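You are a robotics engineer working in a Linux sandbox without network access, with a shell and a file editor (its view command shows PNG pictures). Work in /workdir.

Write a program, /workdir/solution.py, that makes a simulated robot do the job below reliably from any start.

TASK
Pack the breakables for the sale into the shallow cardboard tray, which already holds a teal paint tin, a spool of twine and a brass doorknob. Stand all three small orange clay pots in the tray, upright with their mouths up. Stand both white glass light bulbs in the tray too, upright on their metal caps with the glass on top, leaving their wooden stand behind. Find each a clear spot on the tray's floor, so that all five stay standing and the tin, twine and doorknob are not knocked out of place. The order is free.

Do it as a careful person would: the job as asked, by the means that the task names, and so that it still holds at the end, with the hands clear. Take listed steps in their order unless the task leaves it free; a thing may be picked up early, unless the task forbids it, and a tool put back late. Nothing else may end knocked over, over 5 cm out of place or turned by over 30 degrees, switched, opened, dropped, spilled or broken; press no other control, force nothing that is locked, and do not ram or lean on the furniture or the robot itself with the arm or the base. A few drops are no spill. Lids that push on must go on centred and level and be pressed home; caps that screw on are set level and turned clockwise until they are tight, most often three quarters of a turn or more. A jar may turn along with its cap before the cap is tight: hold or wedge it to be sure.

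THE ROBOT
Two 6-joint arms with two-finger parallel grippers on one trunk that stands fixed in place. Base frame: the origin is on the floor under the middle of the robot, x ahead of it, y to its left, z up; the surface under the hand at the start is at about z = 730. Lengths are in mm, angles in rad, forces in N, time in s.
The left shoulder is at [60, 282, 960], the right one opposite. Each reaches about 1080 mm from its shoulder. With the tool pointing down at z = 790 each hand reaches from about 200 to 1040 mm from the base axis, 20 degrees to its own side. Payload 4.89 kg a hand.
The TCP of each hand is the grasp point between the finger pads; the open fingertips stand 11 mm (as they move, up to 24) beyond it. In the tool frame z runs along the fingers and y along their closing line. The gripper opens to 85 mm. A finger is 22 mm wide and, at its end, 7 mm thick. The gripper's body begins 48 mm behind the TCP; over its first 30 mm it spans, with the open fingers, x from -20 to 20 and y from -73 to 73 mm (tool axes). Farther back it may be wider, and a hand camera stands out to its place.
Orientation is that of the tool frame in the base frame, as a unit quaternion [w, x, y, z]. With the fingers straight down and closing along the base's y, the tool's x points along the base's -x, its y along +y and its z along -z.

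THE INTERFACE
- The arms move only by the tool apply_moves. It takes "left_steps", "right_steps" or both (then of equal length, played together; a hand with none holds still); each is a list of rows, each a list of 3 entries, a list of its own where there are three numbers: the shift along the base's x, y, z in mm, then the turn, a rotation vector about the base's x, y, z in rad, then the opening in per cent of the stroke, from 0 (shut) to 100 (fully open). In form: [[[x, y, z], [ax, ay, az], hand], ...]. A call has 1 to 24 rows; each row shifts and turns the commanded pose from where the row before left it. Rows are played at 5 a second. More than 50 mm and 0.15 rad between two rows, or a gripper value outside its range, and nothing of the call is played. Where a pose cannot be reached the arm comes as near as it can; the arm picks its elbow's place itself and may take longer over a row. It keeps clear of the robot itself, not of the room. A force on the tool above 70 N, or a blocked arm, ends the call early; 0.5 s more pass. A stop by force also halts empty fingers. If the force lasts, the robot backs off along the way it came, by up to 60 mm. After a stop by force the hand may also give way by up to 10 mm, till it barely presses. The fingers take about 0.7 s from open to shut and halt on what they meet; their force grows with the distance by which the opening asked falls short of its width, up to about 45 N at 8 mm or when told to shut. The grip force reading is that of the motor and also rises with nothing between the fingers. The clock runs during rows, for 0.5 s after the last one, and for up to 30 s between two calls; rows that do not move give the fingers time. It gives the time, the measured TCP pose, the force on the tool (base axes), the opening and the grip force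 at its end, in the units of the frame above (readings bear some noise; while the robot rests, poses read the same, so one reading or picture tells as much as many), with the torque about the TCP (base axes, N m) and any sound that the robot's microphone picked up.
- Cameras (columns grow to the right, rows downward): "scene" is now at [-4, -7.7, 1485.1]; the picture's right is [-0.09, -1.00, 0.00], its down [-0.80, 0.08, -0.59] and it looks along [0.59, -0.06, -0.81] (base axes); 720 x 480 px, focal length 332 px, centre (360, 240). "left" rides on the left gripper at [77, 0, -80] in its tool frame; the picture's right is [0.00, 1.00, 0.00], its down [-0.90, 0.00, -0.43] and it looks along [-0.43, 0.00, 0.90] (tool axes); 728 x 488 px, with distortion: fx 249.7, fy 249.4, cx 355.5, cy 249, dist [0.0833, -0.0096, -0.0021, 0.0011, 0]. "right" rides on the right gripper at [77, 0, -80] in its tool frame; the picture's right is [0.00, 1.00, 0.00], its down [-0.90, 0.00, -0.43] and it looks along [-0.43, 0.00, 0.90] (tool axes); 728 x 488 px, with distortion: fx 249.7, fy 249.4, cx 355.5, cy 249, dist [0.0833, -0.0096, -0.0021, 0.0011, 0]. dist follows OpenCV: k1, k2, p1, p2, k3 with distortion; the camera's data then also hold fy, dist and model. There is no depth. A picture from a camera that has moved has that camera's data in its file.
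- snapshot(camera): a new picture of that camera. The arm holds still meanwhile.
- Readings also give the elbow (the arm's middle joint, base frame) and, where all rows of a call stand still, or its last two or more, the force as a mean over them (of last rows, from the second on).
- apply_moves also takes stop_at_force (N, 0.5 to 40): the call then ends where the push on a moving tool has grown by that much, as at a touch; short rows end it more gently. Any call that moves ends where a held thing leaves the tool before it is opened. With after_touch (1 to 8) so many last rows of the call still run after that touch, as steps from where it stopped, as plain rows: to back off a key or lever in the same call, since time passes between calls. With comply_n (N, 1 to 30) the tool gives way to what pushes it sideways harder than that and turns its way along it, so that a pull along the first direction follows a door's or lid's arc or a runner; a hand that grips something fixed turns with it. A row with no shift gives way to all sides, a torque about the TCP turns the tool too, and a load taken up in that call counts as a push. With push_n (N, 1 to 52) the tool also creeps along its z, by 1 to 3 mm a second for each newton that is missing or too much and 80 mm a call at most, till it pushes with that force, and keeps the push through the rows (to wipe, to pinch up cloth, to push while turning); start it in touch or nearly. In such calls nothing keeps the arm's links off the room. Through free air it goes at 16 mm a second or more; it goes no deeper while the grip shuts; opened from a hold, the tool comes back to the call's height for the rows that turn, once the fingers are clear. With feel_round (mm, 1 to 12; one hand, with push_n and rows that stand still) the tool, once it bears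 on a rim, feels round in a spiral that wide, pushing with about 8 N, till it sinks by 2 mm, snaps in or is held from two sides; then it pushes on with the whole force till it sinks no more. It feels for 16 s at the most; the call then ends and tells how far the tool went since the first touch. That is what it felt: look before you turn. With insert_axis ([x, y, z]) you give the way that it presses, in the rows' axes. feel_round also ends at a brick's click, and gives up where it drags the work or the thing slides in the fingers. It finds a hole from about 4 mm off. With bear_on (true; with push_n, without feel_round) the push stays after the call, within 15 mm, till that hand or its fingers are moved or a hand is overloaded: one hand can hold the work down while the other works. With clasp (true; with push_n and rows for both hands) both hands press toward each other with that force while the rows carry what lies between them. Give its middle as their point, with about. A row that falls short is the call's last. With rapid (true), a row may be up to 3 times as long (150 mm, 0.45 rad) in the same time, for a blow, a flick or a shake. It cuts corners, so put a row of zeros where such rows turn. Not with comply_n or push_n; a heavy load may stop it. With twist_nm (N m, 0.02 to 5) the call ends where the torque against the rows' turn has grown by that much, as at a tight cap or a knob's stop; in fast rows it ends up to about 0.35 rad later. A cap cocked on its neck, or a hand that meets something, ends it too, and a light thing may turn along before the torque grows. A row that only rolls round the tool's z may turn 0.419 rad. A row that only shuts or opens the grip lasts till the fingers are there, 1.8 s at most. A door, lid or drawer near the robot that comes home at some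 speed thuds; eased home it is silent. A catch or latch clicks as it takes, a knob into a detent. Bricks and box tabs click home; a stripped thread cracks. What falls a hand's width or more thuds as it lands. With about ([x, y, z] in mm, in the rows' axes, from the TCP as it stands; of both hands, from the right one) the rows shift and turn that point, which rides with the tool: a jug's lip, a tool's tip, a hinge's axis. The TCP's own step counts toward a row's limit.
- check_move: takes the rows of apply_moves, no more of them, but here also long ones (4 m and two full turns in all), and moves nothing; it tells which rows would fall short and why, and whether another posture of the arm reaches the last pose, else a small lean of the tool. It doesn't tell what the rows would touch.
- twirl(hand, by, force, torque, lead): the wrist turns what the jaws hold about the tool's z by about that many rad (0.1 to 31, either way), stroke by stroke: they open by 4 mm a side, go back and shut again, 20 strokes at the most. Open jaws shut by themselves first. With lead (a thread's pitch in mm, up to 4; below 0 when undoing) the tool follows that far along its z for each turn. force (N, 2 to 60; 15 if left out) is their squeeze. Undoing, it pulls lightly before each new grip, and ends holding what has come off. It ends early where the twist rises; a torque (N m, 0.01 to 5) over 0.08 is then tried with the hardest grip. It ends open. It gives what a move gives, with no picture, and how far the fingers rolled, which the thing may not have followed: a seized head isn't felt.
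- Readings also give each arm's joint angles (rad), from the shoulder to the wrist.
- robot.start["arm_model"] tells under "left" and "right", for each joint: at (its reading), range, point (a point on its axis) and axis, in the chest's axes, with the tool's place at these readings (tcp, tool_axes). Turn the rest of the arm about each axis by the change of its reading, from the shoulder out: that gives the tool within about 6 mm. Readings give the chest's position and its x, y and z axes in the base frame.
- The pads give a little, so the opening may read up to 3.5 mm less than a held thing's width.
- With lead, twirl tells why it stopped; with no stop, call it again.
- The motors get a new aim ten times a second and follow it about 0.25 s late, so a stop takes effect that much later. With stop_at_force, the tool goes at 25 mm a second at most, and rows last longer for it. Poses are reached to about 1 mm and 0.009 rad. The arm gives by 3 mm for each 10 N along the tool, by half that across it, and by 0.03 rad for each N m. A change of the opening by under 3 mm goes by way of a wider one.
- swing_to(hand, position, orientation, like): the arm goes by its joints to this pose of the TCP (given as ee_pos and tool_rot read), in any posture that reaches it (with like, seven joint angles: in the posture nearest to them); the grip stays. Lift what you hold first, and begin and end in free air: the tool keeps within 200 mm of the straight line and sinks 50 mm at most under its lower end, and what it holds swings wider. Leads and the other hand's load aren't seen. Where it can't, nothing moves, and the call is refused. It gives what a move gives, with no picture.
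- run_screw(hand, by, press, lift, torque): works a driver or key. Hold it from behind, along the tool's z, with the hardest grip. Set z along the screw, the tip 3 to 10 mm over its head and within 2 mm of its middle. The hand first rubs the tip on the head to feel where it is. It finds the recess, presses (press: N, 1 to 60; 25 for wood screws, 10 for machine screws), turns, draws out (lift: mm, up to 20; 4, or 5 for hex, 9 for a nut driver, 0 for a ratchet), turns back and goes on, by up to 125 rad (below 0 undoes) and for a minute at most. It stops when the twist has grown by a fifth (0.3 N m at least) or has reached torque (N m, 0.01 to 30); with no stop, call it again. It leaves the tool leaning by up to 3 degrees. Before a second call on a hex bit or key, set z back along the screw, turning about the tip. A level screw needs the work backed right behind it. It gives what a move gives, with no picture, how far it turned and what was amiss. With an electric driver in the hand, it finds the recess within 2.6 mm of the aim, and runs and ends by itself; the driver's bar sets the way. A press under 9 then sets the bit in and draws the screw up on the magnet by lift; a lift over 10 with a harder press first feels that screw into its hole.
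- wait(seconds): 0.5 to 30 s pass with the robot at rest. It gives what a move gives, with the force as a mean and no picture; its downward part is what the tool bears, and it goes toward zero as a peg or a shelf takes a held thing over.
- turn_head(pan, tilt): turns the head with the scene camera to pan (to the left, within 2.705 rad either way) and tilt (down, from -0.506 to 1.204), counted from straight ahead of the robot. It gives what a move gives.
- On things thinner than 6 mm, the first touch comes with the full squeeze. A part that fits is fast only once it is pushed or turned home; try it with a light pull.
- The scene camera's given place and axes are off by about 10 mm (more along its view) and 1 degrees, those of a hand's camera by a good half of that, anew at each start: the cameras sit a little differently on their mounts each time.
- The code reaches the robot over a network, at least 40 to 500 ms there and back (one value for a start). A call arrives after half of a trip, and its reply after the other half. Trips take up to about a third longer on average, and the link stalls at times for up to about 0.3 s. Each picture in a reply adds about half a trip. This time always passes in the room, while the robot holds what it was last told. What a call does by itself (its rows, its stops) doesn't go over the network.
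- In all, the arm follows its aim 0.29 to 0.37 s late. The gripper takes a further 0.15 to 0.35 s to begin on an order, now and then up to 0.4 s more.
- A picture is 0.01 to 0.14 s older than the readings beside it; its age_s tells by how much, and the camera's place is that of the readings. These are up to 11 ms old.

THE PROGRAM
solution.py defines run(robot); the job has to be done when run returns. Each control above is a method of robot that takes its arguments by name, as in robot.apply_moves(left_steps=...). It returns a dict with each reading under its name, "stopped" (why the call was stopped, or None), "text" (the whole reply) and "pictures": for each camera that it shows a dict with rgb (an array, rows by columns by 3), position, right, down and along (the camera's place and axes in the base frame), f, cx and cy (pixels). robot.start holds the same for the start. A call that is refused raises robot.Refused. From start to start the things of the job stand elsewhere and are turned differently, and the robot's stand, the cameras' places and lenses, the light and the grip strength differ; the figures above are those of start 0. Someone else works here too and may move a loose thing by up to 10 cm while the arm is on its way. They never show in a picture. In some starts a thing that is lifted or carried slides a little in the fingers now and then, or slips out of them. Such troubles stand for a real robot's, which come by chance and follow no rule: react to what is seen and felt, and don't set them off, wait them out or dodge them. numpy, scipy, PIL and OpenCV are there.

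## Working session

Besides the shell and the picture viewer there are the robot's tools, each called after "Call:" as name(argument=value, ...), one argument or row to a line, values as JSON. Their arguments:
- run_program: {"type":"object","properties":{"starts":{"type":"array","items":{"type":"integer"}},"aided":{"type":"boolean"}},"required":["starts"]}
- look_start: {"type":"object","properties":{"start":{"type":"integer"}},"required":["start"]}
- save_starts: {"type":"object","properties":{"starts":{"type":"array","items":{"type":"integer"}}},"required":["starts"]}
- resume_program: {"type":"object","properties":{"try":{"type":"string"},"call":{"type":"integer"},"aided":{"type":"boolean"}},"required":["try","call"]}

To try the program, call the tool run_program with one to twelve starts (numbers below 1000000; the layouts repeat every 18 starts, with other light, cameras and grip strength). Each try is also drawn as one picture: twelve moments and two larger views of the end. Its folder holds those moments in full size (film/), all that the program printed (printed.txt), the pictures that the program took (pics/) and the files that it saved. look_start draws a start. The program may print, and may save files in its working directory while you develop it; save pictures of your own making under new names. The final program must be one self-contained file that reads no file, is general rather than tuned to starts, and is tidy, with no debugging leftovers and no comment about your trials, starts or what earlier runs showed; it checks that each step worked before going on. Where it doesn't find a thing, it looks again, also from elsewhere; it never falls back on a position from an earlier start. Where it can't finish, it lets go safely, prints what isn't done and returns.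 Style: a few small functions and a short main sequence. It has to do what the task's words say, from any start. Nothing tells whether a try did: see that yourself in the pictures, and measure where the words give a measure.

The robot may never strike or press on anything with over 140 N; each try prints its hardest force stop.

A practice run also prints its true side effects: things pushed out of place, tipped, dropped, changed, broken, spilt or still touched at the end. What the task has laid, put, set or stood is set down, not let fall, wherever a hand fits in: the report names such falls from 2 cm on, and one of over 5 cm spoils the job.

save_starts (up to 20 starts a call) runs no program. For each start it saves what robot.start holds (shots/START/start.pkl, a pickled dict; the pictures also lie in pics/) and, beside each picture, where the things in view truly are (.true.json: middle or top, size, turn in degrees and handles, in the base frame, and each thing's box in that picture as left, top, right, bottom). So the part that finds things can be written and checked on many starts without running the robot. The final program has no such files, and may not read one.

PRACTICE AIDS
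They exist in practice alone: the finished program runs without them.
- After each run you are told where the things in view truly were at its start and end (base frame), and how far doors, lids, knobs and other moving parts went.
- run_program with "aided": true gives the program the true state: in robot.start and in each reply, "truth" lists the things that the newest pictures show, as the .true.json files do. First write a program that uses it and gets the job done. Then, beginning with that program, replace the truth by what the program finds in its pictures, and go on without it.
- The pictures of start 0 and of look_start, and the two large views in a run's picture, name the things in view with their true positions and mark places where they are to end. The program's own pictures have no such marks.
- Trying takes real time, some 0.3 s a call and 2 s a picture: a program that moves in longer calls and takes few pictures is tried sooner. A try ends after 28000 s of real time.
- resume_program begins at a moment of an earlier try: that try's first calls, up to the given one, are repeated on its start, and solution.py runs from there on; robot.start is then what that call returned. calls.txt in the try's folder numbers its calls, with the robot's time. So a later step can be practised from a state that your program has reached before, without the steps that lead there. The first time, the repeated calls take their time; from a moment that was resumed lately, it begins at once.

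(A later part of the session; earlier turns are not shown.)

Call:
run_program(
  starts=[39,40,41,42,43,44],
)

```text
start 39: the program ran to its end; ended at 272 s after 172 calls; force stops 0; side effects: none; picture: runs/017_start39/film.png
truly, at the start (base frame, mm): clay pot middle [387.0, -499.0, 765.0], turned 53.0 degrees; cob tray top [475.0, -50.0, 734.0], turned -90.0 degrees; clay pot middle [364.0, 257.0, 765.0], turned -9.0 degrees; clay pot middle [394.0, 494.0, 765.0], turned -122.0 degrees; light bulb middle [900.0, 70.0, 788.0], turned -90.0 degrees; light bulb middle [900.0, -10.0, 788.0], turned -90.0 degrees; enamel tin middle [543.0, -175.0, 783.0], turned 180.0 degrees; twine spool middle [400.0, -185.0, 764.0], turned 180.0 degrees; brass doorknob middle [467.0, -190.0, 764.0], turned 180.0 degrees; left screw middle [720.0, 385.0, 806.0], slid to 0.0 (shut 0.0, open 24.0); right screw middle [720.0, 275.0, 806.0], slid to 0.0 (shut 0.0, open 24.0); screw block middle [720.0, 330.0, 760.0], turned -90.0 degrees; dead battery box middle [760.0, 540.0, 767.0], turned -90.0 degrees; torch battery middle [894.0, 300.0, 760.0], turned -84.0 degrees; chair leg middle [625.0, -390.0, 750.0], turned -90.0 degrees; sold stamp middle [640.0, 620.0, 769.0], turned -100.0 degrees
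truly, at the end (base frame, mm): clay pot middle [463.0, -110.0, 769.0], turned 154.0 degrees; cob tray top [475.0, -50.0, 734.0], turned -90.0 degrees; clay pot middle [440.0, 72.0, 769.0], turned -49.0 degrees; clay pot middle [416.0, -26.0, 769.0], turned 178.0 degrees; light bulb middle [541.0, 51.0, 784.0], turned -83.0 degrees; light bulb middle [536.0, -37.0, 784.0], turned -60.0 degrees; enamel tin middle [543.0, -175.0, 783.0], turned 180.0 degrees; twine spool middle [400.0, -185.0, 764.0], turned 180.0 degrees; brass doorknob middle [467.0, -190.0, 764.0], turned 180.0 degrees; chair leg middle [625.0, -390.0, 750.0], turned -90.0 degrees; left screw middle [720.0, 385.0, 806.0], slid to 0.0 (shut 0.0, open 24.0); sold stamp middle [640.0, 620.0, 769.0], turned -100.0 degrees; cash box key middle [674.0, 710.0, 838.0], turned 180.0 degrees; earth strap middle [670.0, -600.0, 737.0], turned -95.0 degrees; cash box lock middle [674.0, 710.0, 820.0], turned to 0.0 degrees (shut 0.0, open 90.0); chair rail middle [710.0, -391.0, 742.0], turned 176.0 degrees
truly, parts that move: left screw slides from 0 (shut) to 24 (open) mm: 0 at the start, 0 to 0 on the way, 0 at the end; right screw slides from 0 (shut) to 24 (open) mm: 0 at the start, 0 to 0 on the way, 0 at the end; spring scale pan slides from 0 (shut) to 24 (open) mm: 0.1 at the start, 0.1 to 0.1 on the way, 0.1 at the end; cash box lock turns from 0 (shut) to 90 (open) degrees: 0 at the start, 0 to 0 on the way, 0 at the end; cell tester probe slides from 0 (shut) to 22 (open) mm: -0 at the start, -0 to -0 on the way, -0 at the end; bulb tester test key slides from 0 (shut) to 4 (open) mm: -0 at the start, -0 to -0 on the way, -0 at the end
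Done: 3 of 3 pots seen standing in the tray.
Done: 2 of 2 bulbs seen standing in the tray.

start 40: the program ran to its end; ended at 270 s after 151 calls; force stops 0; side effects: none; picture: runs/017_start40/film.png
truly, at the start (base frame, mm): clay pot middle [424.0, -469.0, 765.0], turned 166.0 degrees; cob tray top [475.0, -100.0, 734.0], turned -90.0 degrees; clay pot middle [566.0, 243.0, 765.0], turned 92.0 degrees; clay pot middle [505.0, 379.0, 765.0], turned -108.0 degrees; light bulb middle [900.0, 20.0, 788.0], turned -90.0 degrees; light bulb middle [900.0, -60.0, 788.0], turned -90.0 degrees; enamel tin middle [543.0, -225.0, 783.0], turned 180.0 degrees; twine spool middle [400.0, -235.0, 764.0], turned 180.0 degrees; brass doorknob middle [467.0, -240.0, 764.0], turned 180.0 degrees; right screw middle [720.0, 225.0, 806.0], slid to 0.0 (shut 0.0, open 24.0); left screw middle [720.0, 335.0, 806.0], slid to 0.0 (shut 0.0, open 24.0); screw block middle [720.0, 280.0, 760.0], turned -90.0 degrees; sale ticket middle [650.0, 70.0, 731.0], turned -92.0 degrees; torch battery middle [896.0, 185.0, 760.0], turned -115.0 degrees; torch battery middle [894.0, 250.0, 760.0], turned -84.0 degrees; cob tray middle [475.0, -100.0, 757.0], turned -90.0 degrees
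truly, at the end (base frame, mm): clay pot middle [465.0, -159.0, 769.0], turned -93.0 degrees; cob tray top [475.0, -100.0, 734.0], turned -90.0 degrees; clay pot middle [444.0, 16.0, 769.0], turned 52.0 degrees; clay pot middle [415.0, -77.0, 769.0], turned -148.0 degrees; light bulb middle [540.0, -1.0, 784.0], turned -90.0 degrees; light bulb middle [537.0, -92.0, 784.0], turned -91.0 degrees; enamel tin middle [543.0, -225.0, 783.0], turned 180.0 degrees; twine spool middle [400.0, -235.0, 764.0], turned 180.0 degrees; brass doorknob middle [467.0, -240.0, 764.0], turned 180.0 degrees; chair leg middle [625.0, -440.0, 750.0], turned -90.0 degrees; cash box key middle [674.0, 660.0, 838.0], turned 180.0 degrees; sold stamp middle [640.0, 570.0, 769.0], turned -100.0 degrees; cash box lock middle [674.0, 660.0, 820.0], turned to 0.0 degrees (shut 0.0, open 90.0); left screw middle [720.0, 335.0, 806.0], slid to 0.0 (shut 0.0, open 24.0); chair rail middle [710.0, -441.0, 742.0], turned 176.0 degrees; earth strap middle [670.0, -650.0, 737.0], turned -95.0 degrees
truly, parts that move: right screw slides from 0 (shut) to 24 (open) mm: 0 at the start, 0 to 0 on the way, 0 at the end; left screw slides from 0 (shut) to 24 (open) mm: 0 at the start, 0 to 0 on the way, 0 at the end; cash box lock turns from 0 (shut) to 90 (open) degrees: 0 at the start, 0 to 0 on the way, 0 at the end; spring scale pan slides from 0 (shut) to 24 (open) mm: 0.1 at the start, 0.1 to 0.1 on the way, 0.1 at the end; cell tester probe slides from 0 (shut) to 22 (open) mm: -0 at the start, -0 to -0 on the way, -0 at the end; bulb tester test key slides from 0 (shut) to 4 (open) mm: -0 at the start, -0 to -0 on the way, -0 at the end
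Done: 3 of 3 pots seen standing in the tray.
Done: 2 of 2 bulbs seen standing in the tray.

start 41: the program ran to its end; ended at 270 s after 174 calls; force stops 0; side effects: none; picture: runs/017_start41/film.png
truly, at the start (base frame, mm): clay pot middle [420.0, -313.0, 765.0], turned -28.0 degrees; cob tray top [475.0, -50.0, 734.0], turned -90.0 degrees; clay pot middle [352.0, 375.0, 765.0], turned -3.0 degrees; clay pot middle [506.0, 500.0, 765.0], turned -44.0 degrees; light bulb middle [900.0, 70.0, 788.0], turned -90.0 degrees; light bulb middle [900.0, -10.0, 788.0], turned -90.0 degrees; enamel tin middle [543.0, -175.0, 783.0], turned 180.0 degrees; twine spool middle [400.0, -185.0, 764.0], turned 180.0 degrees; brass doorknob middle [467.0, -190.0, 764.0], turned 180.0 degrees; left screw middle [720.0, 385.0, 806.0], slid to 0.0 (shut 0.0, open 24.0); right screw middle [720.0, 275.0, 806.0], slid to 0.0 (shut 0.0, open 24.0); screw block middle [720.0, 330.0, 760.0], turned -90.0 degrees; chair leg middle [625.0, -390.0, 750.0], turned -90.0 degrees; long screwdriver middle [659.0, -61.0, 742.0], turned -85.0 degrees; chair rail middle [710.0, -391.0, 742.0], turned 176.0 degrees; cob tray middle [475.0, -50.0, 757.0], turned -90.0 degrees
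truly, at the end (base frame, mm): clay pot middle [462.0, -109.0, 769.0], turned 52.0 degrees; cob tray top [475.0, -50.0, 734.0], turned -90.0 degrees; clay pot middle [440.0, 72.0, 769.0], turned -49.0 degrees; clay pot middle [409.0, -21.0, 769.0], turned -101.0 degrees; light bulb middle [538.0, 51.0, 784.0], turned -80.0 degrees; light bulb middle [539.0, -37.0, 784.0], turned -60.0 degrees; enamel tin middle [543.0, -175.0, 783.0], turned 180.0 degrees; twine spool middle [400.0, -185.0, 764.0], turned 180.0 degrees; brass doorknob middle [467.0, -190.0, 764.0], turned 180.0 degrees; chair leg middle [625.0, -390.0, 750.0], turned -90.0 degrees; left screw middle [720.0, 385.0, 806.0], slid to 0.0 (shut 0.0, open 24.0); sold stamp middle [640.0, 620.0, 769.0], turned -100.0 degrees; cash box key middle [674.0, 710.0, 838.0], turned 180.0 degrees; earth strap middle [670.0, -600.0, 737.0], turned -95.0 degrees; cash box lock middle [674.0, 710.0, 820.0], turned to 0.0 degrees (shut 0.0, open 90.0); chair rail middle [710.0, -391.0, 742.0], turned 176.0 degrees
truly, parts that move: left screw slides from 0 (shut) to 24 (open) mm: 0 at the start, 0 to 0 on the way, 0 at the end; right screw slides from 0 (shut) to 24 (open) mm: 0 at the start, 0 to 0 on the way, 0 at the end; spring scale pan slides from 0 (shut) to 24 (open) mm: 0.1 at the start, 0.1 to 0.1 on the way, 0.1 at the end; cash box lock turns from 0 (shut) to 90 (open) degrees: 0 at the start, 0 to 0 on the way, 0 at the end; cell tester probe slides from 0 (shut) to 22 (open) mm: -0 at the start, -0 to -0 on the way, -0 at the end; bulb tester test key slides from 0 (shut) to 4 (open) mm: -0 at the start, -0 to -0 on the way, -0 at the end
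Done: 3 of 3 pots seen standing in the tray.
Done: 2 of 2 bulbs seen standing in the tray.

start 42: the program ran to its end; ended at 322 s after 172 calls; force stops 0; side effects: none; picture: runs/017_start42/film.png
truly, at the start (base frame, mm): clay pot middle [580.0, -553.0, 765.0], turned -42.0 degrees; cob tray top [525.0, -100.0, 734.0], turned -90.0 degrees; clay pot middle [508.0, 155.0, 765.0], turned 36.0 degrees; clay pot middle [658.0, 472.0, 765.0], turned 173.0 degrees; light bulb middle [950.0, 20.0, 788.0], turned -90.0 degrees; light bulb middle [950.0, -60.0, 788.0], turned -90.0 degrees; enamel tin middle [593.0, -225.0, 783.0], turned 180.0 degrees; twine spool middle [450.0, -235.0, 764.0], turned -180.0 degrees; brass doorknob middle [517.0, -240.0, 764.0], turned -180.0 degrees; right screw middle [770.0, 225.0, 806.0], slid to 0.0 (shut 0.0, open 24.0); left screw middle [770.0, 335.0, 806.0], slid to 0.0 (shut 0.0, open 24.0); screw block middle [770.0, 280.0, 760.0], turned -90.0 degrees; sale ticket middle [700.0, 70.0, 731.0], turned -92.0 degrees; torch battery middle [944.0, 250.0, 760.0], turned -84.0 degrees; torch battery middle [946.0, 185.0, 760.0], turned -115.0 degrees; chair leg middle [675.0, -440.0, 750.0], turned -90.0 degrees
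truly, at the end (base frame, mm): clay pot middle [512.0, -157.0, 769.0], turned -2.0 degrees; cob tray top [525.0, -100.0, 734.0], turned -90.0 degrees; clay pot middle [494.0, 20.0, 769.0], turned 6.0 degrees; clay pot middle [468.0, -74.0, 769.0], turned 116.0 degrees; light bulb middle [590.0, -2.0, 784.0], turned -90.0 degrees; light bulb middle [581.0, -91.0, 784.0], turned -90.0 degrees; enamel tin middle [593.0, -225.0, 783.0], turned -180.0 degrees; twine spool middle [450.0, -235.0, 764.0], turned -180.0 degrees; brass doorknob middle [517.0, -240.0, 764.0], turned -180.0 degrees; chair leg middle [675.0, -440.0, 750.0], turned -90.0 degrees; sold stamp middle [690.0, 570.0, 769.0], turned -100.0 degrees; chair rail middle [760.0, -441.0, 742.0], turned 176.0 degrees; earth strap middle [720.0, -650.0, 737.0], turned -95.0 degrees; dead battery box middle [810.0, 490.0, 767.0], turned -90.0 degrees; cash box handle middle [746.0, 750.0, 822.0], turned to -0.0 degrees (shut 0.0, open 90.0); screw block middle [770.0, 280.0, 760.0], turned -90.0 degrees
truly, parts that move: right screw slides from 0 (shut) to 24 (open) mm: 0 at the start, 0 to 0 on the way, 0 at the end; left screw slides from 0 (shut) to 24 (open) mm: 0 at the start, 0 to 0 on the way, 0 at the end; cash box lock turns from 0 (shut) to 90 (open) degrees: 0 at the start, 0 to 0 on the way, 0 at the end; spring scale pan slides from 0 (shut) to 24 (open) mm: 0.1 at the start, 0.1 to 0.1 on the way, 0.1 at the end; cash box handle turns from 0 (shut) to 90 (open) degrees: -0 at the start, -0 to -0 on the way, -0 at the end; cash box lid turns from 0 (shut) to 108 (open) degrees: -0 at the start, -0 to -0 on the way, -0 at the end; cell tester probe slides from 0 (shut) to 22 (open) mm: -0 at the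 start, -0 to -0 on the way, -0 at the end; bulb tester test key slides from 0 (shut) to 4 (open) mm: -0 at the start, -0 to -0 on the way, -0 at the end
Done: 3 of 3 pots seen standing in the tray.
Done: 2 of 2 bulbs seen standing in the tray.

start 43: the program ran to its end; ended at 245 s after 152 calls; force stops 0; side effects: none; picture: runs/017_start43/film.png
truly, at the start (base frame, mm): clay pot middle [363.0, -564.0, 765.0], turned 91.0 degrees; cob tray top [475.0, -50.0, 734.0], turned -90.0 degrees; clay pot middle [376.0, 358.0, 765.0], turned 146.0 degrees; clay pot middle [543.0, 231.0, 765.0], turned 118.0 degrees; light bulb middle [900.0, 70.0, 788.0], turned -90.0 degrees; light bulb middle [900.0, -10.0, 788.0], turned -90.0 degrees; enamel tin middle [543.0, -175.0, 783.0], turned 180.0 degrees; twine spool middle [400.0, -185.0, 764.0], turned 180.0 degrees; brass doorknob middle [467.0, -190.0, 764.0], turned 180.0 degrees; right screw middle [720.0, 275.0, 806.0], slid to 0.0 (shut 0.0, open 24.0); sale ticket middle [650.0, 120.0, 731.0], turned -92.0 degrees; screw block middle [720.0, 330.0, 760.0], turned -90.0 degrees; earth strap middle [670.0, -600.0, 737.0], turned -95.0 degrees; cob tray middle [475.0, -50.0, 757.0], turned -90.0 degrees; long screwdriver middle [659.0, -61.0, 742.0], turned -85.0 degrees; chair leg middle [625.0, -390.0, 750.0], turned -90.0 degrees
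truly, at the end (base frame, mm): clay pot middle [469.0, -111.0, 769.0], turned -155.0 degrees; cob tray top [475.0, -50.0, 734.0], turned -90.0 degrees; clay pot middle [414.0, -28.0, 769.0], turned 107.0 degrees; clay pot middle [438.0, 69.0, 769.0], turned 88.0 degrees; light bulb middle [537.0, 61.0, 784.0], turned -80.0 degrees; light bulb middle [534.0, -31.0, 784.0], turned -70.0 degrees; enamel tin middle [543.0, -175.0, 783.0], turned 180.0 degrees; twine spool middle [400.0, -185.0, 764.0], turned 180.0 degrees; brass doorknob middle [467.0, -190.0, 764.0], turned 180.0 degrees; chair leg middle [625.0, -390.0, 750.0], turned -90.0 degrees; left screw middle [720.0, 385.0, 806.0], slid to 0.0 (shut 0.0, open 24.0); sold stamp middle [640.0, 620.0, 769.0], turned -100.0 degrees; cash box key middle [674.0, 710.0, 838.0], turned 180.0 degrees; cash box lock middle [674.0, 710.0, 820.0], turned to 0.0 degrees (shut 0.0, open 90.0); earth strap middle [670.0, -600.0, 737.0], turned -95.0 degrees; chair rail middle [710.0, -391.0, 742.0], turned 176.0 degrees
truly, parts that move: right screw slides from 0 (shut) to 24 (open) mm: 0 at the start, 0 to 0 on the way, 0 at the end; left screw slides from 0 (shut) to 24 (open) mm: 0 at the start, 0 to 0 on the way, 0 at the end; cash box lock turns from 0 (shut) to 90 (open) degrees: 0 at the start, 0 to 0 on the way, 0 at the end; spring scale pan slides from 0 (shut) to 24 (open) mm: 0.1 at the start, 0.1 to 0.1 on the way, 0.1 at the end; cell tester probe slides from 0 (shut) to 22 (open) mm: -0 at the start, -0 to -0 on the way, -0 at the end; bulb tester test key slides from 0 (shut) to 4 (open) mm: -0 at the start, -0 to -0 on the way, -0 at the end
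Done: 3 of 3 pots seen standing in the tray.
Done: 2 of 2 bulbs seen standing in the tray.

start 44: the program ran to its end; ended at 279 s after 175 calls; force stops 0; side effects: none; picture: runs/017_start44/film.png
truly, at the start (base frame, mm): clay pot middle [527.0, -375.0, 765.0], turned 78.0 degrees; cob tray top [475.0, 0.0, 734.0], turned -90.0 degrees; clay pot middle [407.0, 389.0, 765.0], turned 27.0 degrees; clay pot middle [480.0, 522.0, 765.0], turned -24.0 degrees; light bulb middle [900.0, 120.0, 788.0], turned -90.0 degrees; light bulb middle [900.0, 40.0, 788.0], turned -90.0 degrees; enamel tin middle [543.0, -125.0, 783.0], turned 180.0 degrees; twine spool middle [400.0, -135.0, 764.0], turned 180.0 degrees; brass doorknob middle [467.0, -140.0, 764.0], turned 180.0 degrees; long screwdriver middle [659.0, -11.0, 742.0], turned -85.0 degrees; right screw middle [720.0, 325.0, 806.0], slid to 0.0 (shut 0.0, open 24.0); left screw middle [720.0, 435.0, 806.0], slid to 0.0 (shut 0.0, open 24.0); cob tray middle [475.0, 0.0, 757.0], turned -90.0 degrees; screw block middle [720.0, 380.0, 760.0], turned -90.0 degrees; chair leg middle [625.0, -340.0, 750.0], turned -90.0 degrees; chair rail middle [710.0, -341.0, 742.0], turned 176.0 degrees
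truly, at the end (base frame, mm): clay pot middle [464.0, -63.0, 769.0], turned 156.0 degrees; cob tray top [475.0, 0.0, 734.0], turned -90.0 degrees; clay pot middle [434.0, 121.0, 769.0], turned -37.0 degrees; clay pot middle [415.0, 26.0, 769.0], turned -83.0 degrees; light bulb middle [532.0, 108.0, 784.0], turned -80.0 degrees; light bulb middle [536.0, 14.0, 784.0], turned -120.0 degrees; enamel tin middle [543.0, -125.0, 783.0], turned 180.0 degrees; twine spool middle [400.0, -135.0, 764.0], turned 180.0 degrees; brass doorknob middle [467.0, -140.0, 764.0], turned 180.0 degrees; left screw middle [720.0, 435.0, 806.0], slid to 0.0 (shut 0.0, open 24.0); chair leg middle [625.0, -340.0, 750.0], turned -90.0 degrees; earth strap middle [670.0, -550.0, 737.0], turned -95.0 degrees; right screw middle [720.0, 325.0, 806.0], slid to 0.0 (shut 0.0, open 24.0); sold stamp middle [640.0, 670.0, 769.0], turned -100.0 degrees; screw block middle [720.0, 380.0, 760.0], turned -90.0 degrees; chair rail middle [710.0, -341.0, 742.0], turned 176.0 degrees
truly, parts that move: right screw slides from 0 (shut) to 24 (open) mm: 0 at the start, 0 to 0 on the way, 0 at the end; left screw slides from 0 (shut) to 24 (open) mm: 0 at the start, 0 to 0 on the way, 0 at the end; spring scale pan slides from 0 (shut) to 24 (open) mm: 0.1 at the start, 0.1 to 0.1 on the way, 0.1 at the end; cash box lock turns from 0 (shut) to 90 (open) degrees: 0 at the start, 0 to 0 on the way, 0 at the end; cell tester probe slides from 0 (shut) to 22 (open) mm: -0 at the start, -0 to -0 on the way, -0 at the end; bulb tester test key slides from 0 (shut) to 4 (open) mm: -0 at the start, -0 to -0 on the way, -0 at the end
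Done: 3 of 3 pots seen standing in the tray.
Done: 2 of 2 bulbs seen standing in the tray.
```

View /workdir/runs/017_start42/film.png

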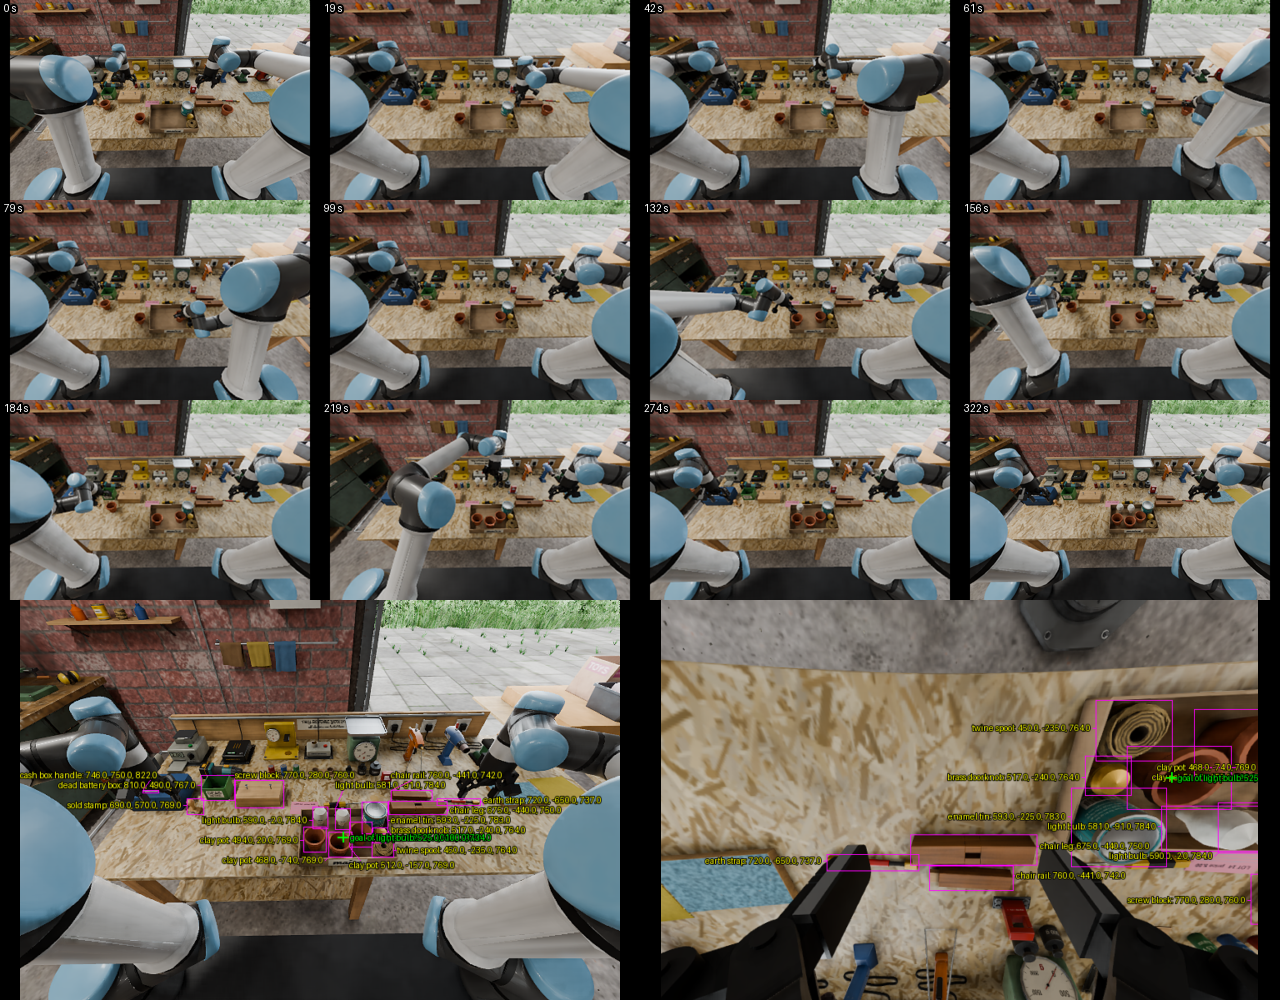

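```bash
cd /workdir && ls runs/017_start42 runs/017_start42/film && cat runs/017_start42/calls.txt | head -60
```

```text
runs/017_start42:
calls.txt
film
film.png
pics
printed.txt
solution.py

runs/017_start42/film:
00_0s.png
01_19s.png
02_42s.png
03_61s.png
04_79s.png
05_99s.png
06_132s.png
07_156s.png
08_184s.png
09_219s.png
10_274s.png
11_322s.png
1 2.5 s apply_moves
2 3.9 s apply_moves
3 4.2 s snapshot
4 8.0 s apply_moves
5 9.4 s apply_moves
6 9.8 s snapshot
7 12.2 s apply_moves
8 13.6 s apply_moves
9 13.9 s snapshot
10 17.1 s apply_moves
11 18.5 s apply_moves
12 18.8 s snapshot
13 22.6 s apply_moves
14 24.0 s apply_moves
15 24.4 s snapshot
16 26.8 s apply_moves
17 28.2 s apply_moves
18 28.5 s snapshot
19 29.6 s snapshot
20 33.4 s apply_moves
21 34.8 s apply_moves
22 35.1 s snapshot
23 37.3 s apply_moves
24 38.7 s apply_moves
25 39.0 s snapshot
26 42.4 s apply_moves
27 43.8 s apply_moves
28 44.2 s snapshot
29 46.2 s apply_moves
30 47.6 s apply_moves
31 47.9 s snapshot
32 50.0 s check_move
33 50.3 s check_move
34 50.7 s check_move
35 54.5 s apply_moves
36 59.5 s apply_moves
37 60.9 s apply_moves
38 61.2 s snapshot
39 64.8 s apply_moves
40 66.8 s apply_moves
41 68.6 s apply_moves
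42 70.2 s apply_moves
43 73.0 s apply_moves
44 78.8 s apply_moves
45 81.0 s apply_moves
46 83.2 s apply_moves
47 85.0 s apply_moves
48 86.6 s apply_moves
49 88.8 s apply_moves
50 90.2 s apply_moves
51 90.5 s snapshot
52 92.6 s apply_moves
53 94.0 s apply_moves
54 94.4 s snapshot
55 99.2 s apply_moves
56 99.6 s check_move
57 99.9 s check_move
58 100.3 s check_move
59 102.7 s apply_moves
60 107.9 s apply_moves
```

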